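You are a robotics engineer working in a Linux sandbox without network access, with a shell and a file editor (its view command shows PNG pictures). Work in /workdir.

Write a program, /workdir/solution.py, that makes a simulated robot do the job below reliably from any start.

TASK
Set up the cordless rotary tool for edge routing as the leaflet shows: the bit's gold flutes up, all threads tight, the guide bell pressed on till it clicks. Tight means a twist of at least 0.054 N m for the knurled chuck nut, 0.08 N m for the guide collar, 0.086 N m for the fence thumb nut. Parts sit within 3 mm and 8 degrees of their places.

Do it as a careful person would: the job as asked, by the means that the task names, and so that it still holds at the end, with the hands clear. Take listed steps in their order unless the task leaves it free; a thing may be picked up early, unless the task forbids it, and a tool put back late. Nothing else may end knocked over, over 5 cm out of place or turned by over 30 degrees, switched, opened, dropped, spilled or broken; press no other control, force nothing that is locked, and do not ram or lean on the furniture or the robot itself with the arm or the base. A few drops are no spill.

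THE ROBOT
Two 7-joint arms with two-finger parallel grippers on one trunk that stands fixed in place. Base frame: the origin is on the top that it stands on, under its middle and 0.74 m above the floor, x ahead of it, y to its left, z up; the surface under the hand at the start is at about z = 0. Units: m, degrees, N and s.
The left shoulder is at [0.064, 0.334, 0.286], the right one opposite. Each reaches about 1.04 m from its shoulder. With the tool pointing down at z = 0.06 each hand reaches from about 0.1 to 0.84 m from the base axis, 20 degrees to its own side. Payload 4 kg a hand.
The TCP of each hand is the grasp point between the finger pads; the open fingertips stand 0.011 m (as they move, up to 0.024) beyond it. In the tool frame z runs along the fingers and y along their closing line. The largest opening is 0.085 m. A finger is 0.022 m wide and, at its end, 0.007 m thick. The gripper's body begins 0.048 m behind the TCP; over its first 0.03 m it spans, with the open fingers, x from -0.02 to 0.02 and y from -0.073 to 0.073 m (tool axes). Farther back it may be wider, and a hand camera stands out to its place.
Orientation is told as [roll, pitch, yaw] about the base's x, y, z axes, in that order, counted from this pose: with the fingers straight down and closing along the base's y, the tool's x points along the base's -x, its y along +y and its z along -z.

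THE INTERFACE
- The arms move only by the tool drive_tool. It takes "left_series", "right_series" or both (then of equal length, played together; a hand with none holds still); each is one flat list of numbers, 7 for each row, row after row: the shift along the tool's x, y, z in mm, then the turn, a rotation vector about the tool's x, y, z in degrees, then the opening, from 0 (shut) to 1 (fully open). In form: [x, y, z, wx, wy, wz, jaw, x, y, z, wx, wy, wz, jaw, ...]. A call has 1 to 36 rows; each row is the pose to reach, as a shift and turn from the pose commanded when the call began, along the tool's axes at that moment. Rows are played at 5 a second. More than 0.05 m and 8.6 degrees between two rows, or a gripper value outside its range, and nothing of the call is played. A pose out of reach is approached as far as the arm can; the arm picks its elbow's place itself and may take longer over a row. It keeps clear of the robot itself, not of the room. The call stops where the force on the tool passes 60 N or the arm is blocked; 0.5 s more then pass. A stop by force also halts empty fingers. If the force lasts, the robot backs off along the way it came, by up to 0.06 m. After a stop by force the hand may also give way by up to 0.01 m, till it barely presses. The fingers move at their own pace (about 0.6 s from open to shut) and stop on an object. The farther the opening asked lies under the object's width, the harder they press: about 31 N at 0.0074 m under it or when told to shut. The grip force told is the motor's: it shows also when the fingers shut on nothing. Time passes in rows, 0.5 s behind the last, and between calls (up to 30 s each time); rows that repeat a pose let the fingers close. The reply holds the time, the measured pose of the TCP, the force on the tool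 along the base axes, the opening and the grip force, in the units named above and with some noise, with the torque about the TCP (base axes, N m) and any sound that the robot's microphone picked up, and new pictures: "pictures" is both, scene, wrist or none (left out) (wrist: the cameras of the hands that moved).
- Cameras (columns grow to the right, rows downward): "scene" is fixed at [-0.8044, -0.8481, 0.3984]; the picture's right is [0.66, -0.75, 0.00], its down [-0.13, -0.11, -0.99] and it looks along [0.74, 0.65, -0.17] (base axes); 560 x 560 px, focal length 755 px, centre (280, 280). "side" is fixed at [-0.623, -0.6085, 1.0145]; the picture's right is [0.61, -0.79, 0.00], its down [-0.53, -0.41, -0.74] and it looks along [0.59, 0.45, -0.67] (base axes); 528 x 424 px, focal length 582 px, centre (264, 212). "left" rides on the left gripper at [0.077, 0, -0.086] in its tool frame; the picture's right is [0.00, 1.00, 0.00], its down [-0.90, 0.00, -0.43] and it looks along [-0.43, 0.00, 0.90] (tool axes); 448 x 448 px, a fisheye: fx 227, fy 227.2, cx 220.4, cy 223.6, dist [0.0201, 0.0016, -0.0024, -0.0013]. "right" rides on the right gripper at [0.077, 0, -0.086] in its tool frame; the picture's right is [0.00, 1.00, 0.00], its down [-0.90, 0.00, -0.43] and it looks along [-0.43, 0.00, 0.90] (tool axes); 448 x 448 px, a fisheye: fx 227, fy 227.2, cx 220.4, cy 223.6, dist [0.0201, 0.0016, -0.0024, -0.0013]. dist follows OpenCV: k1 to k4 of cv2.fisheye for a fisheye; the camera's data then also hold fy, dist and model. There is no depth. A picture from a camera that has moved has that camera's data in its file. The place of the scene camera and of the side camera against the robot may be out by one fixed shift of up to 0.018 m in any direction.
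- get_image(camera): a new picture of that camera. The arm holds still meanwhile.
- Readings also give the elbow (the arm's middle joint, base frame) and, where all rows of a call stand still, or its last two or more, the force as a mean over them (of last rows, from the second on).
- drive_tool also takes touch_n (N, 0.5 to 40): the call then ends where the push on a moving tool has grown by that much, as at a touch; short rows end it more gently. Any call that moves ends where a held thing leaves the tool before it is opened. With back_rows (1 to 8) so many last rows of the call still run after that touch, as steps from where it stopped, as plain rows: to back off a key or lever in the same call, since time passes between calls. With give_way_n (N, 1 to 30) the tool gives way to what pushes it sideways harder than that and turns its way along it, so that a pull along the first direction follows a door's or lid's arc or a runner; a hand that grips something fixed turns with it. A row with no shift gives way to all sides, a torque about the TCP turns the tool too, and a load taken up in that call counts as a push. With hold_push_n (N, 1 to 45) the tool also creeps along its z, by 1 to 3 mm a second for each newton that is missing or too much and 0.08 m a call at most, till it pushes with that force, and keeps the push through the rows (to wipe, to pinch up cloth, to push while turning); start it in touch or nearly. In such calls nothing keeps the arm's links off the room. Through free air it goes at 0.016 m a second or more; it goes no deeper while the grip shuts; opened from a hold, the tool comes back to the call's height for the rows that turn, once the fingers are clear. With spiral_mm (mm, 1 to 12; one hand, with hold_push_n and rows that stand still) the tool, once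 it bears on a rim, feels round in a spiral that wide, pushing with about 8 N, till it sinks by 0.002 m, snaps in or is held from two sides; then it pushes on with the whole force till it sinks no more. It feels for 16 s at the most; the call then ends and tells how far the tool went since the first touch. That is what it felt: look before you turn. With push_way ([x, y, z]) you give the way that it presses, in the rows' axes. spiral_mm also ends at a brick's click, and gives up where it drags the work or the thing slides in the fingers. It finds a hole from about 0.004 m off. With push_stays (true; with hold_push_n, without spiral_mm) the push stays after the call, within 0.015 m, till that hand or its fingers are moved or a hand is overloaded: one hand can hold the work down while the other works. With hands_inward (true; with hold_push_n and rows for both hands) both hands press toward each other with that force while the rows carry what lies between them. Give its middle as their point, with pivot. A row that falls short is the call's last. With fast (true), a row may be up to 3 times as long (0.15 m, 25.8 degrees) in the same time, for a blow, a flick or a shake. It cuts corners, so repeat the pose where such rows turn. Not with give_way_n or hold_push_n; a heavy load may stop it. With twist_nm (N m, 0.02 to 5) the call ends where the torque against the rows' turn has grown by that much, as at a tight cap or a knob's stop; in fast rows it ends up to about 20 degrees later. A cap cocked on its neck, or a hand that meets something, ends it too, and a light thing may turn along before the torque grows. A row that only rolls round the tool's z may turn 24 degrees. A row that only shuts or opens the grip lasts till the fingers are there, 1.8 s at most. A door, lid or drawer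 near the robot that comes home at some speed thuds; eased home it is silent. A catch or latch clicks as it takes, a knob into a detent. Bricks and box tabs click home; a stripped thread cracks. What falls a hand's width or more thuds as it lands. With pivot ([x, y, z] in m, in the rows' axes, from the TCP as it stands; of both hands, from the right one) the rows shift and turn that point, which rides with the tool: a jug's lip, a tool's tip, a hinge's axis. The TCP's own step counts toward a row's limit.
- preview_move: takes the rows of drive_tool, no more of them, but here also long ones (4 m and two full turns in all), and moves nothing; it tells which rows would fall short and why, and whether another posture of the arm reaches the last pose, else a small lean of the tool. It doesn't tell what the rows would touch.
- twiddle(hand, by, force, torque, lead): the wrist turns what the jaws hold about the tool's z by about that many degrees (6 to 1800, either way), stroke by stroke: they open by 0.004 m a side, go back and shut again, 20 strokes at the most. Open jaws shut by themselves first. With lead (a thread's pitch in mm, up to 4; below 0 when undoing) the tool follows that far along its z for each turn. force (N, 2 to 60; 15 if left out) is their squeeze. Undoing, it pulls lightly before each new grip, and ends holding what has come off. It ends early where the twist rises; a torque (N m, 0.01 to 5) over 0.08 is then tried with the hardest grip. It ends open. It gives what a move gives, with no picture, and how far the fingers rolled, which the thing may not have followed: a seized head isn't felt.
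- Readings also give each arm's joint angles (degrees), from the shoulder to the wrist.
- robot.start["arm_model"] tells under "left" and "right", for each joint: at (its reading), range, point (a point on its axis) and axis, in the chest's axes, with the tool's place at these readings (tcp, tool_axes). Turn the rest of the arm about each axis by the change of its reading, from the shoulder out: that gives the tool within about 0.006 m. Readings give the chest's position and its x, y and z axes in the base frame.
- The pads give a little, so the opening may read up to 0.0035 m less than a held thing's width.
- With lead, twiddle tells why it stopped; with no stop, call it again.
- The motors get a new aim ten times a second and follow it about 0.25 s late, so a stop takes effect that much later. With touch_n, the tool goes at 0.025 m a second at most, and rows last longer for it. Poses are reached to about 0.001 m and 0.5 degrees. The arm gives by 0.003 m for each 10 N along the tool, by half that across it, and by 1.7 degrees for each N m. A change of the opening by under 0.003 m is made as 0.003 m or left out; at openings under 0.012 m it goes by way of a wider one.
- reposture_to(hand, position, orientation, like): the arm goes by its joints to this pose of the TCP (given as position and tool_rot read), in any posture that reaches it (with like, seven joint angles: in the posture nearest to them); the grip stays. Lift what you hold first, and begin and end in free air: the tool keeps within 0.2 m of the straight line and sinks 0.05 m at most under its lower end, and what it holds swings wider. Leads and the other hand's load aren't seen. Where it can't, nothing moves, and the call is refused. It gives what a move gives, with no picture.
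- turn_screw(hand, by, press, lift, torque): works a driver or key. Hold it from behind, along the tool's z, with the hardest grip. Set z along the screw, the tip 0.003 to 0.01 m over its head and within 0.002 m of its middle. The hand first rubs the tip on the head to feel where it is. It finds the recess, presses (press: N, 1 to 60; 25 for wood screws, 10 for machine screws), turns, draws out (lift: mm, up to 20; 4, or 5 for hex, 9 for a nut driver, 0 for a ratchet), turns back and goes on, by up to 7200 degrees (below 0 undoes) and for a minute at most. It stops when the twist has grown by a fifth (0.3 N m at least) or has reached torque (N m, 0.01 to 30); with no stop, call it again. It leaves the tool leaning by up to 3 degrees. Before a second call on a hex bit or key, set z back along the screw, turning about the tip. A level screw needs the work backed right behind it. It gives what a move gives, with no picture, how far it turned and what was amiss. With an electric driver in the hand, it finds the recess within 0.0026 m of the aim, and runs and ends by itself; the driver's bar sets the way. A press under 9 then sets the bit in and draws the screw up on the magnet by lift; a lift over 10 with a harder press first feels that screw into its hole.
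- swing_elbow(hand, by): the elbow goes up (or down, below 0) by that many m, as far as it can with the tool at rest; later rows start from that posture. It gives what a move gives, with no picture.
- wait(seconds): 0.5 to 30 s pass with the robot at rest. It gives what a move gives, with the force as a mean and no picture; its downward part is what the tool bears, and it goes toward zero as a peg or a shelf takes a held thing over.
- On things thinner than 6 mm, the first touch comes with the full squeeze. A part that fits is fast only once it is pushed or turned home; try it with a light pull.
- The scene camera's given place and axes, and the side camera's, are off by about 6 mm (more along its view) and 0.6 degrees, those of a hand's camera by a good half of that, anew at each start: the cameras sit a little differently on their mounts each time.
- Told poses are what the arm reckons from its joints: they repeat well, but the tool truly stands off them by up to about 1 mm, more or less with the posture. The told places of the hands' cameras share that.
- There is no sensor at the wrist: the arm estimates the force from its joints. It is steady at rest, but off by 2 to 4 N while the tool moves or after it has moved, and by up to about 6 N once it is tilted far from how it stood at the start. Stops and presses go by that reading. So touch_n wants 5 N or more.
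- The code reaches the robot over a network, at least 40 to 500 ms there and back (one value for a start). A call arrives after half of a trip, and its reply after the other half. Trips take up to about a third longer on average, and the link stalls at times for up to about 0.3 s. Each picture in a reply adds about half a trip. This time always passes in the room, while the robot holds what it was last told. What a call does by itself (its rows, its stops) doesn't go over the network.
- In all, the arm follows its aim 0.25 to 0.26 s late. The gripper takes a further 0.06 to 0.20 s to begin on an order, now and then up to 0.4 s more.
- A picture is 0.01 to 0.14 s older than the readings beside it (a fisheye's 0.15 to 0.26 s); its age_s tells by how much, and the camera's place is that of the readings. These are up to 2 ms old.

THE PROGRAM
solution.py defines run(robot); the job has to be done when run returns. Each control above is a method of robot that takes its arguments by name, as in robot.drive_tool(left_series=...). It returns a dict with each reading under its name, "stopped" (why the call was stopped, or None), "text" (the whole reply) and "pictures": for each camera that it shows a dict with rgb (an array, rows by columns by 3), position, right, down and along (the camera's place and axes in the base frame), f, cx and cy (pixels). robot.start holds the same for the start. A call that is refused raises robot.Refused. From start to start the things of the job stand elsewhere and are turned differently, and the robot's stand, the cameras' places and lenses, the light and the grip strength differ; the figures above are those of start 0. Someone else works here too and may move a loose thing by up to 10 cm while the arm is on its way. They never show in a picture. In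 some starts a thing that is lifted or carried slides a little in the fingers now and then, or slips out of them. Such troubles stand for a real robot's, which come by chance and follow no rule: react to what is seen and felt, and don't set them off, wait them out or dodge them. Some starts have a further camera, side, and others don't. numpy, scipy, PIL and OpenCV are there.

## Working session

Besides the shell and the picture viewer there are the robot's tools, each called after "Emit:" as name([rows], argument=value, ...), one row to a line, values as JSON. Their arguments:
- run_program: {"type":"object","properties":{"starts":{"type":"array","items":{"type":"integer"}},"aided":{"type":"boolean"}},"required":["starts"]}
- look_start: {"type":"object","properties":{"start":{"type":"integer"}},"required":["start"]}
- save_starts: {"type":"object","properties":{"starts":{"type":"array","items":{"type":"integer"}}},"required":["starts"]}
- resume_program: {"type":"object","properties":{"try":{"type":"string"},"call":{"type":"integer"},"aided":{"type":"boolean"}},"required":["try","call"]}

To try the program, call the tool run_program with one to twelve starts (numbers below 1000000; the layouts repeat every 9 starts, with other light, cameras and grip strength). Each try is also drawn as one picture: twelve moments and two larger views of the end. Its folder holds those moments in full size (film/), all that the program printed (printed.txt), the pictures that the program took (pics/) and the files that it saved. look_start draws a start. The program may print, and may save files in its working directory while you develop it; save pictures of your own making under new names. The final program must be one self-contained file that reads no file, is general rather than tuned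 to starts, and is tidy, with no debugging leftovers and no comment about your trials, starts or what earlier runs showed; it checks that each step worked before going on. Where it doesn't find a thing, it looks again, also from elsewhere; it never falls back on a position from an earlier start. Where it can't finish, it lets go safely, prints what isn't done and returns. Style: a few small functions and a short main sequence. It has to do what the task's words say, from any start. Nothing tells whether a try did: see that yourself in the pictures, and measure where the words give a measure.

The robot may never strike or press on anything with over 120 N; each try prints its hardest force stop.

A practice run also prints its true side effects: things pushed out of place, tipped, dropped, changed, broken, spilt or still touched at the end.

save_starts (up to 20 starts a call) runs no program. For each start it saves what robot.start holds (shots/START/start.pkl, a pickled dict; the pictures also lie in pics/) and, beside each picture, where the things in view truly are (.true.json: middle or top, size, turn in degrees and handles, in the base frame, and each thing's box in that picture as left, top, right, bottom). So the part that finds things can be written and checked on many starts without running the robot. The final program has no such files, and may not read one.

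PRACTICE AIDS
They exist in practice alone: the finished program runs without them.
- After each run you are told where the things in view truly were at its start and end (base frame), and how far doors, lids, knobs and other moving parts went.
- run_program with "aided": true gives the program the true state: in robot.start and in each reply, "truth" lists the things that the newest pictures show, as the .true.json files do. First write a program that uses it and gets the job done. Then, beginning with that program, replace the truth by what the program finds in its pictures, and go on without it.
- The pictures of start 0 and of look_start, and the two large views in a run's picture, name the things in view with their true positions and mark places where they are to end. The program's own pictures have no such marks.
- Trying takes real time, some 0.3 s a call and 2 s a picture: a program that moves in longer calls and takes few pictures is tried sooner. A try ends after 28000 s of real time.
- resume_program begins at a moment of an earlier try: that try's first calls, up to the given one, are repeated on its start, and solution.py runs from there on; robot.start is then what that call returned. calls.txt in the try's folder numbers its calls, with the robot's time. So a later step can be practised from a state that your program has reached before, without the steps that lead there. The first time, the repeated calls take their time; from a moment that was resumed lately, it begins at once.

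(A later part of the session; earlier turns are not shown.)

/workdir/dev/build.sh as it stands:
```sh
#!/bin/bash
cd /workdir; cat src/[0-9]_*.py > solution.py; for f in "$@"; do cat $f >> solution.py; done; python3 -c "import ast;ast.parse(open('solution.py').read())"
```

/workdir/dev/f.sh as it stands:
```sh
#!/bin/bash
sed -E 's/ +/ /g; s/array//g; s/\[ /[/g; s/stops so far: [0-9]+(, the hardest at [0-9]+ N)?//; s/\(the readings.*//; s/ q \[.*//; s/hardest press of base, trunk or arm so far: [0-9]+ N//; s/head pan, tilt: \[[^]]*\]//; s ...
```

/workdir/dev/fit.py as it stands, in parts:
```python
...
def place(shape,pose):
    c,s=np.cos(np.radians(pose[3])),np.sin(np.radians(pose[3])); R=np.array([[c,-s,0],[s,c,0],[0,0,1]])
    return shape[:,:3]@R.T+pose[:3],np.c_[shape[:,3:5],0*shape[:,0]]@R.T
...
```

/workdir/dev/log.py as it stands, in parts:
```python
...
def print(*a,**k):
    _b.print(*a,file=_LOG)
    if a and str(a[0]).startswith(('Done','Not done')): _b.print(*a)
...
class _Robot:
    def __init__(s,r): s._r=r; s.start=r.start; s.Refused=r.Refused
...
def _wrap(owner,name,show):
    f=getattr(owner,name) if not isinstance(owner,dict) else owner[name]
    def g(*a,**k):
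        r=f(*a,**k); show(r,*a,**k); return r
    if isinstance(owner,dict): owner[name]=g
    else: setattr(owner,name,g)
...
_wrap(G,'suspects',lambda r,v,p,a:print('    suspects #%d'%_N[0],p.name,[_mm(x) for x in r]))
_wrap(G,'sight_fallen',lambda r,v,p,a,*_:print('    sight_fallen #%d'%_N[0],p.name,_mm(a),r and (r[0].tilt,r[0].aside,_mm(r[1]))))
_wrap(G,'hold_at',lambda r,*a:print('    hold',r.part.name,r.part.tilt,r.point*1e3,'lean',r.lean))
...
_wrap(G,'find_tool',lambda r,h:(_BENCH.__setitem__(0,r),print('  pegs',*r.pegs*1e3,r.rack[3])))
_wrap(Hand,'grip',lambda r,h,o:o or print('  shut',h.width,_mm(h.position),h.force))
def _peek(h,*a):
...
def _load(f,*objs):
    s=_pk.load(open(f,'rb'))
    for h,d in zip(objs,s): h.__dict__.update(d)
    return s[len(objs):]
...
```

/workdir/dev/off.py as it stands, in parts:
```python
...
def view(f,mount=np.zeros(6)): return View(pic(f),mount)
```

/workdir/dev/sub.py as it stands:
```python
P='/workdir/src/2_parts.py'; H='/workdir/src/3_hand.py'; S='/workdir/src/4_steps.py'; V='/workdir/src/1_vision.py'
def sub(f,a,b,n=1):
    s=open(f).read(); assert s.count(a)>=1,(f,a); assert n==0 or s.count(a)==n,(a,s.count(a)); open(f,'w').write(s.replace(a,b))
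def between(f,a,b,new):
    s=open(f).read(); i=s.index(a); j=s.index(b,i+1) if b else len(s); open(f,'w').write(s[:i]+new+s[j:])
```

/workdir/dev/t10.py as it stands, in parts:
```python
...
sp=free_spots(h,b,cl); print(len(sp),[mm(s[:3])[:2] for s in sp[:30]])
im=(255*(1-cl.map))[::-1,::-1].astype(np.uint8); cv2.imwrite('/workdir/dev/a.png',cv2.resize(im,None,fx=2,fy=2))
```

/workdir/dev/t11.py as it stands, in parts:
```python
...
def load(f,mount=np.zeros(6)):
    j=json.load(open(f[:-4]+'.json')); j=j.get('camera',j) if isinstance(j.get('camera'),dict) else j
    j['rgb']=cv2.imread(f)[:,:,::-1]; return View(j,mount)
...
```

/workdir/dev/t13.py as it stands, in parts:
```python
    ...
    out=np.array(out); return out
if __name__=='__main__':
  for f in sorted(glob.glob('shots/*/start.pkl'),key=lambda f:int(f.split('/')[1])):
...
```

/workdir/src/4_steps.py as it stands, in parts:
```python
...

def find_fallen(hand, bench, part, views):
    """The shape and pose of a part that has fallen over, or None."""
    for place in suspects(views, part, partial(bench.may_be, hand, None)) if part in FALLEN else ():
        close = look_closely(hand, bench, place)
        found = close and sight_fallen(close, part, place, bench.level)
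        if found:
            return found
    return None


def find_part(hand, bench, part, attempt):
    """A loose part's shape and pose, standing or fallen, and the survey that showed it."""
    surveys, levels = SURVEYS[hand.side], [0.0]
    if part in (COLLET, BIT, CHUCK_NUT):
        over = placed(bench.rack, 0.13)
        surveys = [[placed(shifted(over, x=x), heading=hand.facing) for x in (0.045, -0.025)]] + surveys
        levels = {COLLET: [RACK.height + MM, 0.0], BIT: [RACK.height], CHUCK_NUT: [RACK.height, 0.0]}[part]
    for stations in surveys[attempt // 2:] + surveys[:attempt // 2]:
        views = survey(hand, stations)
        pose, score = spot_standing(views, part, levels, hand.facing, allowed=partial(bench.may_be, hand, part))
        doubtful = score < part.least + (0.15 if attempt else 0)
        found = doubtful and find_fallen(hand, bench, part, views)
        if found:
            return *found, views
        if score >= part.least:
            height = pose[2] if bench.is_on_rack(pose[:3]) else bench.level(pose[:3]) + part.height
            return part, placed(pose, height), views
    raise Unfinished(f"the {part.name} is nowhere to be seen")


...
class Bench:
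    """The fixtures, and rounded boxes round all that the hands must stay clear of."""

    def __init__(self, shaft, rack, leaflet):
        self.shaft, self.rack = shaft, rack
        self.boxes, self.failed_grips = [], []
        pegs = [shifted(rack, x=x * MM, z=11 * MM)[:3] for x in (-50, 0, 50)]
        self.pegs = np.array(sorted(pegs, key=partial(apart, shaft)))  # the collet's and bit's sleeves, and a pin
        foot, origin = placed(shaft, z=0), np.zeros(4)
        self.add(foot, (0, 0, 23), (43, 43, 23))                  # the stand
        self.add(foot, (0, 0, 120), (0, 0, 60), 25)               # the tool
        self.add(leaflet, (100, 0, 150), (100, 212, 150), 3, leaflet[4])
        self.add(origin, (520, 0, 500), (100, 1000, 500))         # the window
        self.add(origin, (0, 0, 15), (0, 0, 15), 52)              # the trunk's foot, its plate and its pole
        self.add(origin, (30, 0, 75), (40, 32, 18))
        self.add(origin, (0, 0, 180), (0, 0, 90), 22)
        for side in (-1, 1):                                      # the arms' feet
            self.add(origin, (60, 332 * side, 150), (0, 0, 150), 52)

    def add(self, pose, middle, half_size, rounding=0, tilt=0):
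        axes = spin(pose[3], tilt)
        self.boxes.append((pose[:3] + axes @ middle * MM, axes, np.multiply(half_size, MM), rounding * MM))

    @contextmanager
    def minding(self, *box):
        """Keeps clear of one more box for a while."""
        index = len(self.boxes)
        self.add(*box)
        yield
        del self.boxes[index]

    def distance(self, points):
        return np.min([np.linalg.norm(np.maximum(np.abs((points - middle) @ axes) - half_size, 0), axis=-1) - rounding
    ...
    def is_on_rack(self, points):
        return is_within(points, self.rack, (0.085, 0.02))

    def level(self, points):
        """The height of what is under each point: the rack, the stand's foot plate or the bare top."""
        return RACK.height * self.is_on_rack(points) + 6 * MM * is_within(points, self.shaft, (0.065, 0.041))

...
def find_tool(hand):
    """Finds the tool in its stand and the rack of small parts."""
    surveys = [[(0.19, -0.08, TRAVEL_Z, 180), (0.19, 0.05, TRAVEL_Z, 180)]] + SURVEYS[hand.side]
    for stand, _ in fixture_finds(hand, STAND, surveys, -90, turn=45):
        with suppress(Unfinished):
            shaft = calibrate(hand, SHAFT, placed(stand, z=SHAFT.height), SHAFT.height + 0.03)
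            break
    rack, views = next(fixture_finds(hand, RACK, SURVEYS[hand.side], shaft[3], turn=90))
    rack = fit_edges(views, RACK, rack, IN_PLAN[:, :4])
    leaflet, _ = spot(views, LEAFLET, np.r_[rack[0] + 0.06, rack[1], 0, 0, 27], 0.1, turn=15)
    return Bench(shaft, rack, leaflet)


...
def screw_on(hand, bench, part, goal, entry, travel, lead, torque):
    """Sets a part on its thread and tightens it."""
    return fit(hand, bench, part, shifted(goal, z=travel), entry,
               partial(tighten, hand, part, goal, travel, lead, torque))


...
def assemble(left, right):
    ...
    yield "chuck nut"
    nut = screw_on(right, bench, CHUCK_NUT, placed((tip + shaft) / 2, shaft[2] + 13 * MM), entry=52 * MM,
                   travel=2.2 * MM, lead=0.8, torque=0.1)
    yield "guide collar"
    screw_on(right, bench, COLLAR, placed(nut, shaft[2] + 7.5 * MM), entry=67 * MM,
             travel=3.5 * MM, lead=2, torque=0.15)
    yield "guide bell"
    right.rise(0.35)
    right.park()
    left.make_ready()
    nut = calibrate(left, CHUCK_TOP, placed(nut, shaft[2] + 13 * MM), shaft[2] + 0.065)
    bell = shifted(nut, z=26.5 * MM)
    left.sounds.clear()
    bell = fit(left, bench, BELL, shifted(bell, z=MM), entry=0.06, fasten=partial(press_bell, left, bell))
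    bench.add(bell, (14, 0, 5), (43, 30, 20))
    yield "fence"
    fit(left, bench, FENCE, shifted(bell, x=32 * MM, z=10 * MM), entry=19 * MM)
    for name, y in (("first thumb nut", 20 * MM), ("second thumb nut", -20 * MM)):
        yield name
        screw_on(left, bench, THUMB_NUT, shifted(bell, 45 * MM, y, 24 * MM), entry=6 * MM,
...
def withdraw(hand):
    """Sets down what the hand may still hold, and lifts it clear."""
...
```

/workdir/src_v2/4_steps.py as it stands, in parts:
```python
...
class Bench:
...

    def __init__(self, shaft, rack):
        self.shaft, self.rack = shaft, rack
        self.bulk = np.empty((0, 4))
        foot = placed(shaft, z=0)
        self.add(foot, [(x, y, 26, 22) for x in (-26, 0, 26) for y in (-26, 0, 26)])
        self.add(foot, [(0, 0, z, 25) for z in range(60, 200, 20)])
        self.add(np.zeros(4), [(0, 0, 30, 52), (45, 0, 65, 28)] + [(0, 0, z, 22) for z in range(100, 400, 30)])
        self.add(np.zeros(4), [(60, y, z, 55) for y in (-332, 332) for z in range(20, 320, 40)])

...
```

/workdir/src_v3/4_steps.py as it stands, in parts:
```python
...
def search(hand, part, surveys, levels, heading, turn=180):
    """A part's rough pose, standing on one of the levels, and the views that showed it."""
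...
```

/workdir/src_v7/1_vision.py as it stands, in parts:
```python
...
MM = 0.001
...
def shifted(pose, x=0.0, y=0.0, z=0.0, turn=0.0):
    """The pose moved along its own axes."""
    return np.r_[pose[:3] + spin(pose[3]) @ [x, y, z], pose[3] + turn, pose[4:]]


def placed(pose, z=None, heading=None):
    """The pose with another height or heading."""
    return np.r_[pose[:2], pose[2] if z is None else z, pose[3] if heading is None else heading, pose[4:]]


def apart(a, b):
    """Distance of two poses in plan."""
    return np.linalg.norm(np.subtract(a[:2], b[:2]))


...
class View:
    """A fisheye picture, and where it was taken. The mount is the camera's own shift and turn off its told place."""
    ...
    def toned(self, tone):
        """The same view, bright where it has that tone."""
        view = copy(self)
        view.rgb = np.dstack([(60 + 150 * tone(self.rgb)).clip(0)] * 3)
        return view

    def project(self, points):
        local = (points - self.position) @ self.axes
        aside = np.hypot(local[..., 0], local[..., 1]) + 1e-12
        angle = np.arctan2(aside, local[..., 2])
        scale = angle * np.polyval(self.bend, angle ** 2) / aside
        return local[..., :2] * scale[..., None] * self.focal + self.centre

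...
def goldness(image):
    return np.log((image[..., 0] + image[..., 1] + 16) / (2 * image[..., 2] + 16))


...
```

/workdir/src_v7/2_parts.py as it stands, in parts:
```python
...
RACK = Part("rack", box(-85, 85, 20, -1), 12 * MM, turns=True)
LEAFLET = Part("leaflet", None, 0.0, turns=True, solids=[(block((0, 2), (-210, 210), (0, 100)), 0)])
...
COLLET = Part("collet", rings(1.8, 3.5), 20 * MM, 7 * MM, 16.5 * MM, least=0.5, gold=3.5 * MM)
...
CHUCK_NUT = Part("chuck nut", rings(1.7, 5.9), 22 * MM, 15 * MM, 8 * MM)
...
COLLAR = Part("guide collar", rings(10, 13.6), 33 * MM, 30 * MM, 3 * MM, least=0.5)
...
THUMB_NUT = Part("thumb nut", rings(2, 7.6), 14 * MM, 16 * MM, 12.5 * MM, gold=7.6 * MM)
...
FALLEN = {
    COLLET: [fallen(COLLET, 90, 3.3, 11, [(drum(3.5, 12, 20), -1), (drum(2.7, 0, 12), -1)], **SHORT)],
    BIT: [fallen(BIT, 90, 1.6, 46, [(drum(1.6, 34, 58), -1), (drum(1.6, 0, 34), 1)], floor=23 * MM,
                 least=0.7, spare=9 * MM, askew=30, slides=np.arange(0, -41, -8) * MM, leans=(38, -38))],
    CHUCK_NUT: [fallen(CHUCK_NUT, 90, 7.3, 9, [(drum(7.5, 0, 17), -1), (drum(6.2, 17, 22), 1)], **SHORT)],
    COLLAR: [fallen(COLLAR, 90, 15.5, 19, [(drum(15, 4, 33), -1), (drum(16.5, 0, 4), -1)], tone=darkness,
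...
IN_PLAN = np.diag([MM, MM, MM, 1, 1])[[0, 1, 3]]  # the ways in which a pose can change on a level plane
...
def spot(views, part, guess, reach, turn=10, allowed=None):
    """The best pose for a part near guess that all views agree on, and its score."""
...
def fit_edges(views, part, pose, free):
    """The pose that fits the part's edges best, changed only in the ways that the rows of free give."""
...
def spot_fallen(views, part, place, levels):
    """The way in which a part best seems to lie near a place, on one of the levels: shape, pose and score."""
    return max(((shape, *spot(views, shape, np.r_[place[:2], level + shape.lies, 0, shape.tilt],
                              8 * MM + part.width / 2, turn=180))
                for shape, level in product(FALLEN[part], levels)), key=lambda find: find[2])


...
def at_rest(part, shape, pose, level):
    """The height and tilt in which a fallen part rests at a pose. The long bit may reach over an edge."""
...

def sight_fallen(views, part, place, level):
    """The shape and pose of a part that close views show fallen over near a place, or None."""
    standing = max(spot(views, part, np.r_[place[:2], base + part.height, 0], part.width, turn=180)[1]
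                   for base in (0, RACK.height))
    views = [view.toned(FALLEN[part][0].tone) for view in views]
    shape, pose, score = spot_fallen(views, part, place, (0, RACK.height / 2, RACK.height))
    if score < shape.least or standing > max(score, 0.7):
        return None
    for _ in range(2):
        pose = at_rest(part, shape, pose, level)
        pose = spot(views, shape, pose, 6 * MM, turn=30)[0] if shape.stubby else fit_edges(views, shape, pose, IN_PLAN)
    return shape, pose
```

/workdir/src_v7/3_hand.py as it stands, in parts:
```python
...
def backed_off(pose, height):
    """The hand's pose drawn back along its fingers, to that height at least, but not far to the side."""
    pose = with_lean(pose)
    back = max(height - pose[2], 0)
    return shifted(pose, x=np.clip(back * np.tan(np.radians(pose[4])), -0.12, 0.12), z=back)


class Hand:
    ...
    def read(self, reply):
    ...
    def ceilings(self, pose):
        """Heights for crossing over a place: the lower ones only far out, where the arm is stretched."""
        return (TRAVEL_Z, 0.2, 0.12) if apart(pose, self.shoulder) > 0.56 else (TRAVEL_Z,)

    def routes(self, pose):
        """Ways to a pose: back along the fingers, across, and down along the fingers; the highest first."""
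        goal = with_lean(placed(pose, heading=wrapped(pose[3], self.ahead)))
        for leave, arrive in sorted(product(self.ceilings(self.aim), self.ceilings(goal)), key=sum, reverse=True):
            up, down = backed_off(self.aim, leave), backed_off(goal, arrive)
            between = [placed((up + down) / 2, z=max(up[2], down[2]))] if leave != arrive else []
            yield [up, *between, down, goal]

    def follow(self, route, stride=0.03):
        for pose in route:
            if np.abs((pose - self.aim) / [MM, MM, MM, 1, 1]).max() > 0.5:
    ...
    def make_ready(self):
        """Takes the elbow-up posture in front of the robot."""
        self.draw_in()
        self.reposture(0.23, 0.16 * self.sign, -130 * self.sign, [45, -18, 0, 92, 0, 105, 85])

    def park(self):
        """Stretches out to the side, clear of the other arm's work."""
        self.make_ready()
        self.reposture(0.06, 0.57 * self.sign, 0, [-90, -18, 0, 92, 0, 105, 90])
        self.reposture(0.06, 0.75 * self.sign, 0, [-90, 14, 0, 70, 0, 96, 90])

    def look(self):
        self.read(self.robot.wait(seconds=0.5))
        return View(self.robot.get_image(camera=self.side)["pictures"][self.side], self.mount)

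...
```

```bash
cd /workdir && ls runs/063_start60/pics | grep png | sort -n | awk -F_ '$1>520 && $1<670' | tr '\n' ' '; cat > dev/t14.py <<'E'
exec(open('dev/t11.py').read().split("def surveys")[0])
import sys
def crop(v,p,r=28,k=6):
    c=v.project(np.array(p[:3])); M=np.array([[k,0,k*(r-c[0])],[0,k,k*(r-c[1])]])
    return cv2.warpAffine(v.rgb[:,:,::-1].astype(np.uint8),M,(2*r*k,2*r*k),flags=cv2.INTER_CUBIC)
E
cat > /tmp/a.py <<'E'
exec(open('dev/t14.py').read())
d='runs/063_start60/pics/'
fs=sorted([f for f in os.listdir(d) if f.endswith('png') and 520<int(f.split('_')[0])<670],key=lambda f:int(f.split('_')[0]))
ims=[]
for f in fs:
    v=load(d+f); n=int(f.split('_')[0]); p=np.array([-0.045,-0.201,0.014,0]) if n<570 else np.array([-0.066,-0.280,0.014,0])
    if np.linalg.norm(v.position-p[:3])<0.3:
        print(f,np.round(v.position*1e3),'%.2f'%spot([v],THUMB_NUT,p,0.012)[1],'%.2f'%spot([v],replace(THUMB_NUT,gold=0),p,0.012)[1]); ims.append(crop(v,p))
cv2.imwrite('dev/a.png',np.hstack(ims[:5]))
E
python3 /tmp/a.py
```

```text
525_left.png 536_left.png 539_left.png 547_left.png 550_left.png 557_left.png 562_left.png 568_left.png 584_left.png 588_left.png 594_left.png 597_left.png 603_left.png 606_left.png 616_left.png 637_left.png 640_left.png 646_left.png 649_left.png 654_left.png 661_left.png 669_left.png 557_left.png [ -15. -208.  154.] 0.87 0.87
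562_left.png [  -3. -203.  112.] 0.03 0.09
568_left.png [   1. -200.   98.] 0.00 0.00
594_left.png [ -89. -214.  186.] -0.22 0.20
597_left.png [  -1. -214.  185.] -0.12 0.24
616_left.png [  85. -186.   83.] 0.82 0.82
646_left.png [ -21. -200.  176.] 0.75 0.75
649_left.png [  55. -246.  175.] 0.75 0.75
654_left.png [  10. -235.  133.] 0.04 0.04
661_left.png [   9. -235.  143.] 0.22 0.22
```

View /workdir/dev/a.png

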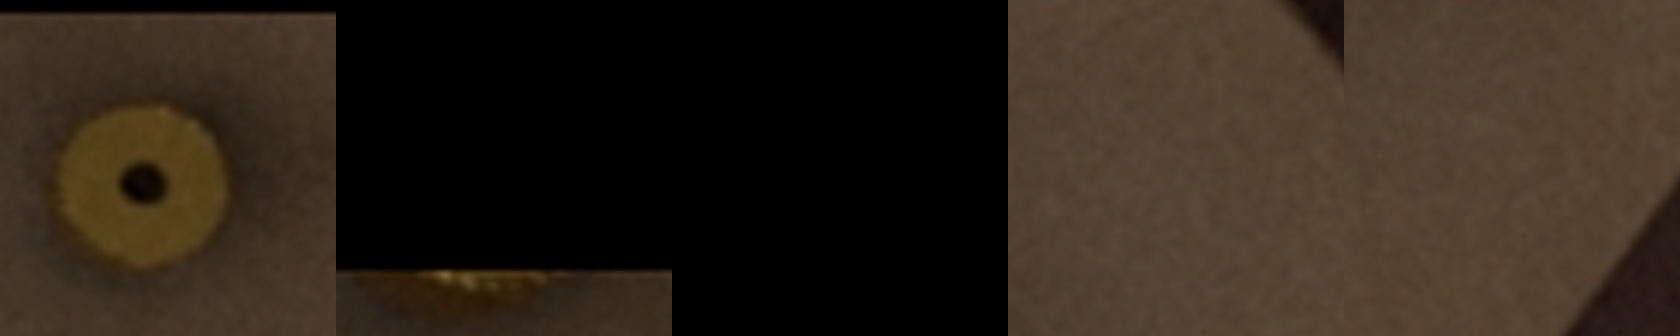

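```bash
cd /workdir && cat > /tmp/a.py <<'E'
exec(open('dev/t14.py').read())
d='runs/063_start60/pics/'
fs=sorted([f for f in os.listdir(d) if f.endswith('png') and 500<int(f.split('_')[0])<660],key=lambda f:int(f.split('_')[0]))
ims=[];V={}
for f in fs:
    v=load(d+f); n=int(f.split('_')[0]); V[n]=v; print(n,np.round(v.position*1e3),end='; ')
print()
for ns,p in (((536,539),(-0.045,-0.201)),((646,649),(-0.066,-0.28))):
    p=np.r_[p,0.014,0]; vs=[V[n] for n in ns]
    print([round(float(spot([v],THUMB_NUT,p,0.016)[1]),2) for v in vs],spot(vs,THUMB_NUT,p,0.016),spot_fallen([v.toned(goldness) for v in vs],THUMB_NUT,p,(0,0.006,0.012))[1:])
    ims+=[crop(v,p) for v in vs]
cv2.imwrite('dev/a.png',np.hstack(ims))
E
python3 /tmp/a.py
```

```text
501 [ 250. -307.  177.]; 506 [ 204. -312.  131.]; 518 [ 204. -312.  138.]; 525 [ 125. -158.  351.]; 536 [  82. -144.  339.]; 539 [ 170. -144.  338.]; 547 [  90. -206.  376.]; 550 [ 200. -206.  376.]; 557 [ -15. -208.  154.]; 562 [  -3. -203.  112.]; 568 [   1. -200.   98.]; 584 [  90. -206.  376.]; 588 [ 200. -206.  376.]; 594 [ -89. -214.  186.]; 597 [  -1. -214.  185.]; 603 [  90. -206.  375.]; 606 [ 200. -206.  375.]; 616 [  85. -186.   83.]; 637 [  64. -132.  375.]; 640 [ 104. -232.  376.]; 646 [ -21. -200.  176.]; 649 [  55. -246.  175.]; 654 [  10. -235.  133.]; 
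[0.71, 0.69] (array([-0.04188636, -0.20022159,  0.014     ,  0.        ]), np.float32(0.5015657)) (array([-3.50331933e-02, -1.98699968e-01,  1.98000000e-02, -7.20000000e+01,
        9.00000000e+01]), np.float32(0.75106287))
[0.75, 0.75] (array([-0.06272713, -0.28      ,  0.014     ,  0.        ]), np.float32(0.39900073)) (array([-5.98576158e-02, -2.77952539e-01,  1.38000000e-02,  3.60000000e+01,
        9.00000000e+01]), np.float32(0.7388059))
```

View /workdir/dev/a.png

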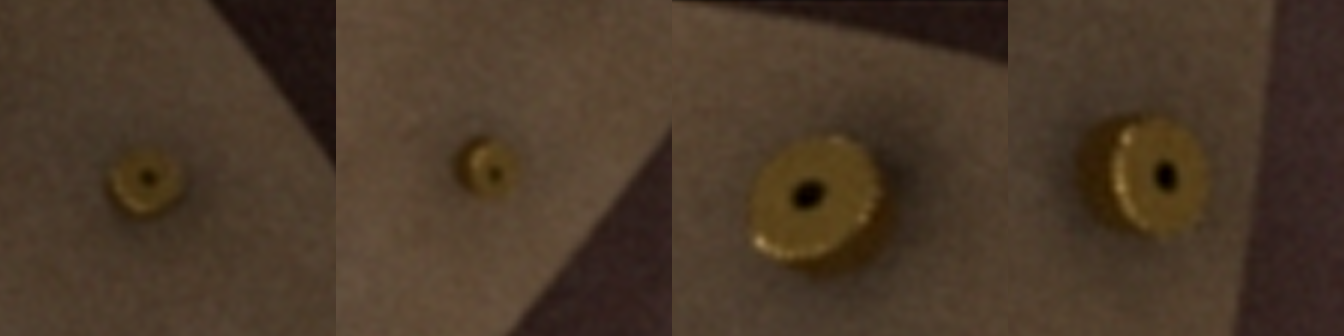

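```bash
cd /workdir && grep "tri thumb" runs/063_start60/log.txt | tail -1 | dev/f.sh 260; ls runs/063_start60/pics | grep png | sort -n | awk -F_ '$1>660' | tr '\n' ' '; cat > /tmp/a.py <<'E'
exec(open('dev/t14.py').read())
d='runs/063_start60/pics/'
l=[x for x in open('runs/063_start60/log.txt') if 'tri thumb' in x][-1]
m=re.search(r'mount \[(.*?)\] \[(.*?)\]',l); mount=np.r_[np.array(m[1].split(),float)*1e-3,np.radians(np.array(m[2].split(),float))]
V={int(f.split('_')[0]):load(d+f,mount) for f in os.listdir(d) if f.endswith('left.png') and int(f.split('_')[0])>580}
ims=[]
for ns,p in (((584,588),(-0.045,-0.201)),((594,597),(-0.045,-0.201)),((705,708),(-0.066,-0.28)),((714,717),(-0.066,-0.28))):
    p=np.r_[p,0.014,0]; vs=[V[n] for n in ns]
    print([np.round(v.position*1e3) for v in vs],[round(float(spot([v],THUMB_NUT,p,0.016)[1]),2) for v in vs],'%.2f'%spot(vs,THUMB_NUT,p,0.016)[1],'%.2f'%spot_fallen([v.toned(goldness) for v in vs],THUMB_NUT,p,(0,0.006,0.012))[2])
    ims+=[crop(v,p,20,5) for v in vs]
cv2.imwrite('dev/a.png',np.hstack(ims))
E
python3 /tmp/a.py
```

```text
661_left.png 669_left.png 695_left.png 698_left.png 705_left.png 708_left.png 714_left.png 717_left.png 726_left.png 729_left.png 3602_left.png 3605_left.png 3860_left.png 3863_left.png 4119_left.png 4122_left.png 4380_left.png 4383_left.png 4640_left.png 4643_left.png 4899_left.png 4902_left.png 5158_left.png 5161_left.png 5416_left.png 5419_left.png 5675_left.png 5678_left.png 5933_left.png 5936_left.png 6192_left.png 6195_left.png [array([  90., -208.,  373.]), array([ 200., -208.,  374.])] [0.71, 0.67] 0.62 0.73
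[array([ -91., -215.,  183.]), array([  -0., -216.,  183.])] [0.97, 0.68] 0.68 0.76
[array([  90., -209.,  374.]), array([ 199., -209.,  374.])] [0.55, 0.68] 0.55 0.72
[array([-109., -295.,  184.]), array([ -19., -295.,  184.])] [0.96, 0.7] 0.70 0.79
```

View /workdir/dev/a.png

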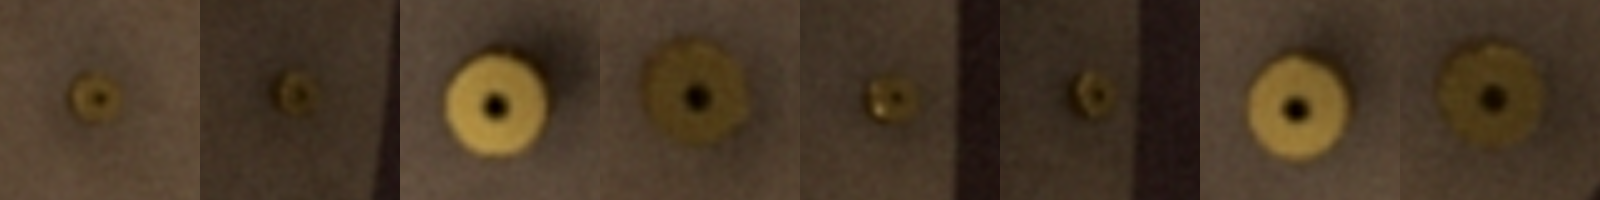

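```bash
cd /workdir && cat > dev/t15.py <<'E'
exec(open('dev/t14.py').read())
import pickle
TH={0:[(37,-115),(80,-207)],1:[(27,-140),(81,-196)],2:[(-30,-251),(129,-213)],3:[(-11,-187),(58,-206)],4:[(8,-130),(14,-88)],5:[(12,-135),(50,-111)],6:[(-45,-201),(88,-151)],7:[(24,-252),(58,-183)],8:[(-25,-122),(93,-186)]}
def mount_of(d,key):
    l=[x for x in open(d+'/log.txt') if 'tri ' in x and any(k in x for k in key)]
    if not l: return None
    m=re.search(r'mount \[(.*?)\] \[(.*?)\]',l[-1]); return np.r_[np.array(m[1].split(),float)*1e-3,np.radians(np.array(m[2].split(),float))]
def pics(d,side): return sorted(glob.glob(f'{d}/pics/*_{side}.png'),key=lambda f:int(os.path.basename(f).split('_')[0]))
def pos(f): return np.array(json.load(open(f[:-4]+'.json'))['position'])
def data():
    SUR=[];LIE=[];CLOSE=[]
    for d in sorted(glob.glob('runs/0[3-6]*_start*')):
        if not os.path.exists(d+'/log.txt'): continue
        s=int(d.split('start')[1]); m=mount_of(d,['thumb','bell','fence']); fs=pics(d,'left')
        if m is None: continue
        P=[pos(f) for f in fs]
        if d[5:8] in('057','063'):
            for i in range(len(fs)-1):
                if np.abs(P[i]-[.09,-.206,.376]).max()<.01 and np.abs(P[i+1]-[.2,-.206,.376]).max()<.01:
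                    SUR.append((s,[load(f,m) for f in fs[i:i+2]],[np.array([x/1e3,y/1e3,.014,0]) for x,y in TH[s%9]])); break
        for l in open(d+'/log.txt'):
            k=re.search(r'TRUE moved fence thumb nut \[(.*?)\].*tilt (\S+)',l)
            if k and 80<float(k[2])<100:
                p=np.r_[np.array(k[1].split(),float)*1e-3,0]
                if p[2]>0.012 or p[2]<0: continue
                for i in range(len(fs)-1):
                    if all(apart(q,p)<.13 and .17<q[2]<.3 for q in P[i:i+2]) and abs(P[i][2]-P[i+1][2])<.003 and apart(P[i],P[i+1])>.05:
                        LIE.append((d,[load(f,m) for f in fs[i:i+2]],placed(p,.014))); break
    return SUR,LIE
if __name__=='__main__':
    SUR,LIE=data(); print(len(SUR),len(LIE))
    cv2.imwrite('dev/a.png',np.vstack([np.hstack([crop(v[i],placed(p,.008),20,3) for _,v,p in LIE[:13]]) for i in (0,1)]))
    m=mount_of('runs/063_start60',['thumb']); CL=[([load(f'runs/063_start60/pics/{n}_left.png',m) for n in ns],np.r_[p,.014,0]) for ns,p in (((594,597),(-.045,-.201)),((714,717),(-.066,-.28)))]
    ef=edge_fields
    for k in (0,3,5,8):
        def edge_fields(image,seen): return ef(np.dstack([image,(k*(goldness(image)+2).clip(0))**2]) if k else image,seen)
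        t=sorted(round(float(spot(v,THUMB_NUT,p,.006)[1]),2) for s,v,ps in SUR for p in ps)
        f=sorted(round(float(spot(v,THUMB_NUT,np.r_[.145,-.206,.014,0],.24,allowed=lambda P:np.all([np.linalg.norm((P-p[:3])[...,:2],axis=-1)>.015 for p in ps],axis=0))[1]),2) for s,v,ps in SUR)
        print(k,'true',t[:8],np.median(t),'false',f[-4:],'close',[round(float(spot(v,THUMB_NUT,p,.016)[1]),2) for v,p in CL],'lying',[round(float(spot(v,THUMB_NUT,p,.016)[1]),2) for _,v,p in LIE],flush=True)
E
timeout 570 python3 dev/t15.py
```

```text
20 6
0 true [0.6, 0.65, 0.66, 0.67, 0.67, 0.68, 0.69, 0.71] 0.87 false [0.46, 0.46, 0.5, 0.55] close [0.68, 0.7] lying [0.03, 0.36, -0.41, -0.38, -0.38, 0.83]
3 true [0.42, 0.48, 0.49, 0.5, 0.51, 0.51, 0.52, 0.56] 0.695 false [0.38, 0.39, 0.46, 0.46] close [0.61, 0.6] lying [0.02, 0.3, -0.42, -0.4, -0.39, 0.72]
5 true [0.38, 0.44, 0.44, 0.44, 0.45, 0.46, 0.48, 0.5] 0.62 false [0.39, 0.43, 0.45, 0.46] close [0.64, 0.61] lying [0.02, 0.3, -0.43, -0.4, -0.38, 0.72]
8 true [0.32, 0.38, 0.39, 0.39, 0.4, 0.41, 0.42, 0.43] 0.535 false [0.39, 0.43, 0.43, 0.46] close [0.67, 0.61] lying [0.02, 0.29, -0.43, -0.4, -0.39, 0.71]
```

View /workdir/dev/a.png

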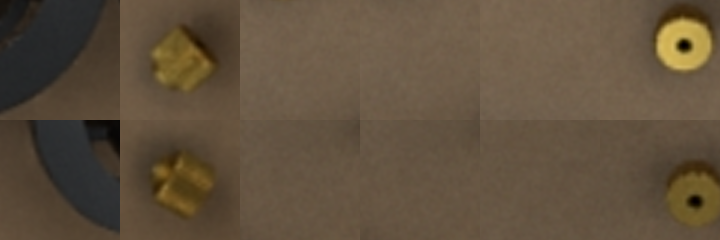

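```bash
cd /workdir && cat > /tmp/a.py <<'E'
exec(open('dev/t15.py').read().split("if __name__")[0])
rows=[]
for part,name in ((COLLET,'collet'),(CHUCK_NUT,'knurled chuck nut'),(COLLAR,'guide collar')):
    L=[];seen=set()
    for d in sorted(glob.glob('runs/0[3-6]*_start*')):
        if not os.path.exists(d+'/log.txt'): continue
        m=mount_of(d,['tool shaft','collet']); fs=pics(d,'right')
        if m is None: continue
        P=[pos(f) for f in fs]
        for l in open(d+'/log.txt'):
            k=re.search(r'TRUE moved '+name+r' \[(.*?)\].*tilt (\S+)',l)
            if k and 80<float(k[2])<100:
                p=np.r_[np.array(k[1].split(),float)*1e-3,0]
                if p[2]>0.03 or p[2]<0: continue
                for i in range(len(fs)-1):
                    if all(apart(q,p)<.13 and .17<q[2]<.3 for q in P[i:i+2]) and abs(P[i][2]-P[i+1][2])<.003 and apart(P[i],P[i+1])>.05 and fs[i] not in seen:
                        v=[load(f,m) for f in fs[i:i+2]]
                        sf=spot_fallen([x.toned(FALLEN[part][0].tone) for x in v],part,p,(0,.006,.012))[2]
                        if sf>0.45 and len(L)<12:
                            seen.add(fs[i]); L.append((crop(v[0],p,30,2),sf,max(spot(v,part,np.r_[p[:2],b+part.height,0],part.width)[1] for b in (0,.012))))
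    print(name,[(round(float(a),2),round(float(b),2)) for _,a,b in L])
    rows.append(np.hstack([x[0] for x in L]+[np.zeros((120,120,3),np.uint8)]*(12-len(L))))
cv2.imwrite('dev/a.png',np.vstack(rows))
for s in range(57):
    f=f'shots/{s}/start.pkl'
    if s%4==0 and os.path.exists(f):
        d=pickle.load(open(f,'rb')); v=View(d['pictures']['right'],np.zeros(6))
        r=spot([v],LEAFLET,np.r_[0.27,-0.62,0,0,27],0.1,turn=15); print(s,np.round(v.position*1e3),np.round(r[0]*[1e3,1e3,1e3,1,1]),'%.2f'%r[1])
E
timeout 570 python3 /tmp/a.py; python3 -c "
import json
j=json.load(open('/workdir/shots/56/pics/000_right.true.json')); j=j['things'] if isinstance(j,dict) else j
for t in j:
    if 'leaflet' in t['name'] or 'tray' in t['name']: print(t)"
```

```text
collet [(0.91, 0.29), (0.78, 0.33), (0.5, 0.03), (0.8, 0.24), (0.81, 0.22), (0.83, 0.26), (0.82, 0.23), (0.84, 0.23), (0.85, 0.31), (0.89, 0.27), (0.93, 0.22), (0.91, 0.16)]
knurled chuck nut [(0.86, 0.34), (0.75, 0.33), (0.62, 0.49), (0.65, 0.41), (0.8, 0.34), (0.83, 0.34), (0.84, 0.26), (0.93, 0.27), (0.84, 0.55), (0.89, 0.29), (0.89, 0.24), (0.89, 0.28)]
guide collar []
0 [ 265. -307.  456.] [ 234. -661.    0.   -3.   27.] 0.51
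4 [ 305. -255.  435.] [ 249. -599.    0.    0.   27.] 0.45
8 [ 275. -297.  488.] [ 239. -661.    0.    0.   27.] 0.58
12 [ 199. -367.  388.] [ 239. -646.    0.    0.   27.] 0.53
16 [ 285. -405.  421.] [ 244. -651.    0.    0.   27.] 0.60
20 [ 293. -398.  483.] [ 249. -656.    0.    0.   27.] 0.74
24 [ 293. -543.  403.] [ 239. -656.    0.    0.   27.] 0.70
28 [ 258. -315.  484.] [ 244. -661.    0.    0.   27.] 0.61
32 [ 223. -349.  415.] [ 244. -646.    0.    0.   27.] 0.62
36 [ 273. -299.  489.] [ 239. -656.    0.    0.   27.] 0.57
40 [ 308. -252.  440.] [ 321. -661.    0.    3.   27.] 0.45
48 [ 294. -506.  415.] [ 239. -656.    0.    0.   27.] 0.77
52 [ 267. -420.  481.] [ 234. -651.    0.    0.   27.] 0.71
56 [ 288. -566.  406.] [ 239. -651.    0.    0.   27.] 0.74
{'name': 'sander leaflet', 'centre': [0.339, -0.65, 0.133], 'size': [0.42, 0.193, 0.265], 'yaw': -90.0, 'tilt': 0, 'foot_top_z': [0.0, 0.265], 'box': [-18, 109, 364, 262]}
{'name': 'edge guide leaflet', 'centre': [0.301, 0.15, 0.133], 'size': [0.42, 0.193, 0.265], 'yaw': -93.0, 'tilt': 0, 'foot_top_z': [0.0, 0.265], 'box': [408, 100, 483, 204]}
{'name': 'scrap tray', 'centre': [0.115, -0.52, 0.015], 'size': [0.11, 0.15, 0.03], 'yaw': -90.0, 'tilt': 0, 'foot_top_z': [0.0, 0.03], 'box': [214, -14, 299, 72]}
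```

View /workdir/dev/a.png

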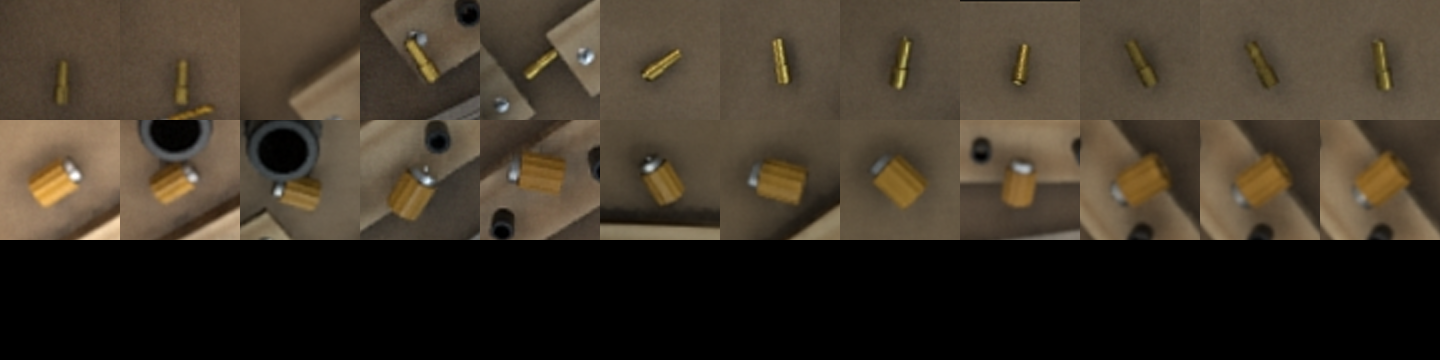

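```bash
cd /workdir && python3 - <<'E'
exec(open('dev/sub.py').read())
a=open(P).read(); i=a.index('def sight_fallen')
a=a[:i]+'''def sight_closely(views, part, place, level):
    """The shape and pose of a part that close views show near a place, standing or fallen over; or None."""
    upright, standing = max((spot(views, part, np.r_[place[:2], base + part.height, 0], part.width, turn=180)
                             for base in (0, RACK.height)), key=lambda find: find[1])
    views = [view.toned(FALLEN[part][0].tone) for view in views]
    shape, pose, score = spot_fallen(views, part, place, (0, RACK.height / 2, RACK.height))
    if standing > (0.62 if shape.stubby else max(score, 0.7)):
        return part, upright
    if score < shape.least:
        return None
    for _ in range(2):
        pose = at_rest(part, shape, pose, level)
        pose = spot(views, shape, pose, 6 * MM, turn=30)[0] if shape.stubby else fit_edges(views, shape, pose, IN_PLAN)
    return shape, pose
'''
open(P,'w').write(a)
sub(S,'''def find_fallen(hand, bench, part, views):
    """The shape and pose of a part that has fallen over, or None."""
''','''def search_closely(hand, bench, part, views):
    """The shape and pose of a part that a survey leaves in doubt, as it may have fallen over; or None."""
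''')
sub(S,'close and sight_fallen(','close and sight_closely(')
sub(S,'''        found = doubtful and find_fallen(hand, bench, part, views)
        if found:
            return *found, views
        if score >= part.least:
            height = pose[2] if bench.is_on_rack(pose[:3]) else bench.level(pose[:3]) + part.height
            return part, placed(pose, height), views
''','''        found = doubtful and search_closely(hand, bench, part, views)
        if found or score >= part.least:
            shape, pose = found or (part, pose)
            if not (shape.tilt or bench.is_on_rack(pose[:3])):
                pose = placed(pose, bench.level(pose[:3]) + part.height)
            return shape, pose, views
''')
sub(S,'def __init__(self, shaft, rack, leaflet):','def __init__(self, shaft, rack):')
sub(S,'''        self.add(leaflet, (100, 0, 150), (100, 212, 150), 3, leaflet[4])
''','')
sub(S,'''    @contextmanager
    def minding''','''    def add_leaflet(self, views, y):
        """Adds the leaflet that the views show standing behind the rack's row, at about that y."""
        pose, _ = spot(views, LEAFLET, np.r_[self.rack[0] + 0.06, y, 0, 0, 27], 0.1, turn=15)
        self.add(pose, (100, 0, 150), (100, 212, 150), 3, pose[4])

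    @contextmanager
    def minding''')
sub(S,'''    rack = fit_edges(views, RACK, rack, IN_PLAN[:, :4])
    leaflet, _ = spot(views, LEAFLET, np.r_[rack[0] + 0.06, rack[1], 0, 0, 27], 0.1, turn=15)
    return Bench(shaft, rack, leaflet)
''','''    bench = Bench(shaft, fit_edges(views, RACK, rack, IN_PLAN[:, :4]))
    bench.add_leaflet(views, rack[1])
    return bench
''')
sub(S,'''    right.park()
    left.make_ready()
''','''    right.park()
    bench.add_leaflet([right.look()], shaft[1] - 0.6)  # that of the next workplace
    left.make_ready()
''')
sub(H,'''        for leave, arrive in sorted(product(self.ceilings(self.aim), self.ceilings(goal)), key=sum, reverse=True):
            up, down = backed_off(self.aim, leave), backed_off(goal, arrive)
            between = [placed((up + down) / 2, z=max(up[2], down[2]))] if leave != arrive else []
            yield [up, *between, down, goal]
''','''        for leave, arrive in sorted(product(self.ceilings(self.aim), self.ceilings(goal)), key=sum, reverse=True):
            up, down = backed_off(self.aim, leave), backed_off(goal, arrive)
            between = placed((up + down) / 2, z=max(up[2], down[2]))
            yield [up, *([between] if leave != arrive else []), down, goal]
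            if between[0] < 0.08 and leave != arrive:  # a raised elbow has no room beside the mast
                yield [up, np.r_[0.08, between[1:]], down, goal]
''')
a=open('dev/log.py').read().replace("'sight_fallen'","'sight_closely'").replace("r[0].tilt,r[0].aside,","r[0].tilt,getattr(r[0],'aside',None),")
a=a.replace("_wrap(Hand,'grip'","_wrap(Bench,'add_leaflet',lambda r,b,*a:print('  leaflet',b.boxes[-1][0]*1e3,np.degrees(np.arctan2(b.boxes[-1][1][1,1],b.boxes[-1][1][0,1]))))\n_wrap(Hand,'grip'")
open('dev/log.py','w').write(a)
E
cat dev/res.py; ls runs/063_start60/*.state; grep -n "get_image" runs/063_start60/calls.txt | sed -n '60,90p' | awk '{print $1}' | cut -d: -f2 | tr '\n' ' '; grep "^==" runs/063_start60/log.txt
```

```text
def resume_from(robot,state):
    left,right=Hand(robot,'left'),Hand(robot,'right'); old=Bench.__new__(Bench)
    now=[dict(h.__dict__) for h in (left,right)]
    _load(state,left,right,old)
    for h,d in zip((left,right),now):
        h.__dict__.update({k:v for k,v in d.items() if k not in('mount','mount_weight')}); h.jaw=h.width
    bench=Bench(old.shaft,old.rack,np.r_[0,0,0,0,27]); bench.boxes[2]=old.boxes[2]
    _BENCH[0]=bench
    return left,right,bench
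runs/063_start60/s103.state
runs/063_start60/s164.state
runs/063_start60/s229.state
runs/063_start60/s292.state
runs/063_start60/s396.state
runs/063_start60/s41.state
runs/063_start60/s490.state
runs/063_start60/s642.state
403 406 413 418 426 441 444 450 453 458 469 476 487 490 497 500 507 512 518 534 537 543 546 552 555 565 585 588 594 597 602 == #0 t 0.0 real 0
== #41 t 70.2 real 75
== #103 t 160.2 real 178
== #164 t 252.4 real 276
== #229 t 439.5 real 498
== #292 t 598.9 real 705
== #396 t 759.1 real 872
== #490 t 915.8 real 1104
== #642 t 1287.8 real 1594
```

```bash
cd /workdir && cat > dev/res.py <<'E'

def resume_from(robot,state):
    left,right=Hand(robot,'left'),Hand(robot,'right'); bench=Bench.__new__(Bench)
    now=[dict(h.__dict__) for h in (left,right)]
    _load(state,left,right,bench)
    for h,d in zip((left,right),now):
        h.__dict__.update({k:v for k,v in d.items() if k not in('mount','mount_weight')}); h.jaw=h.width
    _BENCH[0]=bench
    return left,right,bench
E
cat > dev/e2.py <<'E'

def run(robot):
    robot=_Robot(robot)
    left,right,bench=resume_from(robot,'/workdir/runs/063_start60/s642.state')
    bench.add_leaflet([right.look()], bench.shaft[1] - 0.6)
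    bell=np.r_[125.2*MM,-49.7*MM,0.2065,-90]
    try: screw_on(left, bench, THUMB_NUT, shifted(bell, 45 * MM, -20*MM, 24 * MM), entry=6 * MM, travel=3.6 * MM, lead=0.7, torque=0.15)
    except Unfinished as t: print('Not done',t)
    withdraw(left)
E
grep "tri chuck nut" runs/063_start60/log.txt | tail -1 | cut -c1-80; dev/build.sh dev/log.py dev/res.py dev/e2.py
```

```text
  tri chuck nut [126.06 -49.14 180.03 -90.  ] guess [125.07 -49.21 180.02 -90.  
```

Emit:
resume_program(try="runs/063_start60", call=642)

```text
start 60: the program ran to its end; ended at 1572 s after 96 calls; force stops 0; side effects: none; picture: runs/064_start60/film.png
truly, at the start (base frame, m): collet middle [0.155, 0.08, 0.023], turned -90.0 degrees; fluted trimming bit middle [0.155, 0.13, 0.041], turned -90.0 degrees; edge fence middle [0.16, -0.338, 0.009], turned -104.0 degrees; knurled chuck nut middle [0.164, 0.19, 0.023], turned -85.0 degrees; guide collar middle [0.01, 0.093, 0.017], turned -102.0 degrees; guide bell middle [0.227, -0.228, 0.036], turned -114.0 degrees; fence thumb nut middle [0.088, -0.151, 0.007], turned -123.0 degrees; fence thumb nut middle [-0.045, -0.201, 0.007], turned -107.0 degrees; edge guide leaflet middle [0.311, 0.096, 0.133], turned -86.0 degrees; sander leaflet middle [0.339, -0.65, 0.133], turned -90.0 degrees; cordless rotary tool middle [0.125, -0.05, 0.087], turned -90.0 degrees; worn sanding sleeve middle [0.125, -0.74, 0.117], turned -90.0 degrees
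truly, at the end (base frame, m): fluted trimming bit middle [0.125, -0.05, 0.183], turned -93.0 degrees; edge fence middle [0.125, -0.083, 0.215], turned -90.0 degrees; knurled chuck nut middle [0.125, -0.05, 0.169], turned -128.0 degrees; guide collar middle [0.125, -0.05, 0.158], turned -13.0 degrees; guide bell middle [0.125, -0.064, 0.189], turned -90.0 degrees; fence thumb nut middle [0.144, -0.095, 0.223], turned -107.0 degrees; fence thumb nut middle [0.104, -0.095, 0.223], turned -27.0 degrees; cordless rotary tool middle [0.125, -0.05, 0.087], turned -89.0 degrees; worn sanding sleeve middle [0.125, -0.74, 0.117], turned -90.0 degrees; edge guide leaflet middle [0.311, 0.096, 0.133], turned -86.0 degrees; new rubber drum middle [0.145, -0.91, 0.03], turned -90.0 degrees; sander leaflet middle [0.339, -0.65, 0.133], turned -90.0 degrees
```

```bash
cd /workdir && grep -v "shows\|rolled\|^    q" runs/064_start60/log.txt | dev/f.sh 170 | head -24; grep -B22 -A8 "does not sit" runs/063_start67/log.txt | grep -v "shows" | dev/f.sh 170 | tail -18; grep -B6 -A3 "has slid" runs/063_start63/log.txt | dev/f.sh 170;  grep -B3 -A4 "in the way" runs/063_start62/log.txt | dev/f.sh 170; grep pegs runs/063_start62/log.txt
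```

```text
 leaflet [398.62 -649.32 88.25] 90.0
 spot #12 thumb nut 2 [-64.25 -281.22 14 -90 ] 0.56
 suspects #12 thumb nut [([-64.19, -280.33, 10.8 ])]
 sight_fallen #21 thumb nut [-64.19 -280.33 10.8 ] (0.0, None, ([-64.19, -279.56, 14 , 0 ]))
 plan thumb nut [-64.19 -279.56 26.5 -165 0 ] [-200.0, -130.0]
 ease [-64.87 -279.3 26.96 -165 0 ] [-65.3 -277.7 26.4]
 settle #56 [-64.87 -279.3 26.96 -165 0 ] miss [0.17 0.1 -0.66]
 shut 0.0148 [-64.7 -279.1 26.3] [1.1, 1.3, -0.7]
 hold thumb nut 0.0 [0.23 0 11.84] lean 0.0
 settle #71 [105.2 -94.47 255.94 -90 0 ] miss [0.2 -0.13 -0.74]
 ease [104.95 -95.22 241.94 -90 0 ] [105 -95.3 246.3]
 lower [0.1, 1.1, 6.6] top [105 -95.49 234.46 -90 ]
Step: fence
 spot #441 fence 2 [256.51 -208.08 10 -96 ] 0.97
 plan fence [256.51 -208.08 21 -96 0 ] [-131.0, -61.0]
 ease [256.62 -208.91 21.61 -95.12 0 ] [256.6 -209 21.1]
 settle #458 [256.62 -208.91 21.61 -95.12 0 ] miss [-0.02 -0.09 -0.21]
 shut 0.058 [256.9 -208.6 21.5] [-0.5, -1.0, 2.3]
 hold fence 0.0 [0.35 0 10.89] lean 0.0
 sight_held #462 fence [257.46 -208.35 40.14 -95.12 -0.95] expected [256.49 -208.93 40.21 -95.12]
 sight_held #469 fence [126.65 -30.86 251.91 -90.44 -5.01] expected [125.6 -31.82 252.81 -90.44]
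 hold fence 0.0 [-0.61 0 11.79] lean 5.00590202463886
 settle #472 [125.81 -33.51 252.09 -90.44 5.01] miss [-0.01 -0.19 0.01]
 ease [125.72 -33.77 225.09 -90.44 5.01] [125.8 -34.8 228.7]
 lower [-2.6, 0.4, 6.9] top [125.83 -33.14 217.01 -90.44]
Trying again: the fence does not sit in its place.
== #503 t 835.8 real 1017
Step: first thumb nut
 spot #513 thumb nut 2 [7.99 -129.2 14 -90 ] 0.73
 plan thumb nut [7.99 -129.2 26.5 -90 0 ] [-125.0, -55.0]
 settle #580 [36.96 -114.95 26.65 -120 0 ] miss [0.14 -0.15 -0.45]
 shut 0.0156 [36.9 -115.2 27.1] [1.2, -0.7, 0.7]
 hold thumb nut 0.0 [-0.27 0 12.95] lean 0.0
 not sighted #590 thumb nut
Trying again: the thumb nut has slid in the fingers.
 settle #598 [36.83 -115.18 57.1 -120 0 ] miss [0.07 -0.32 0.6 ]
--
 settle #642 [36.9 -115.21 26.5 -120 0 ] miss [0.1 0.21 -0.5 ]
 shut 0.0148 [36.9 -114.9 25.9] [0.4, -0.1, 1.0]
 hold thumb nut 0.0 [0.25 0 11.9 ] lean 0.0
 not sighted #653 thumb nut
Trying again: the thumb nut has slid in the fingers.
 settle #659 [37.02 -114.99 55.9 -120 0 ] miss [-0.22 -0.21 -0.1 ]
 ease [147.97 156.14 42.11 210 0 ] [149 157.4 45.7]
Trying again: something is in the way beside the chuck nut.
 spot #198 chuck nut 2 [147.99 155.85 34 180 ] 0.98
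 plan chuck nut [147.99 155.85 42 75 0 ] [40.0, 110.0]
  pegs [156.71  80.    23.  ] [156.51 130.    23.  ] [156.32 180.    23.  ] -89.77786738829346
```

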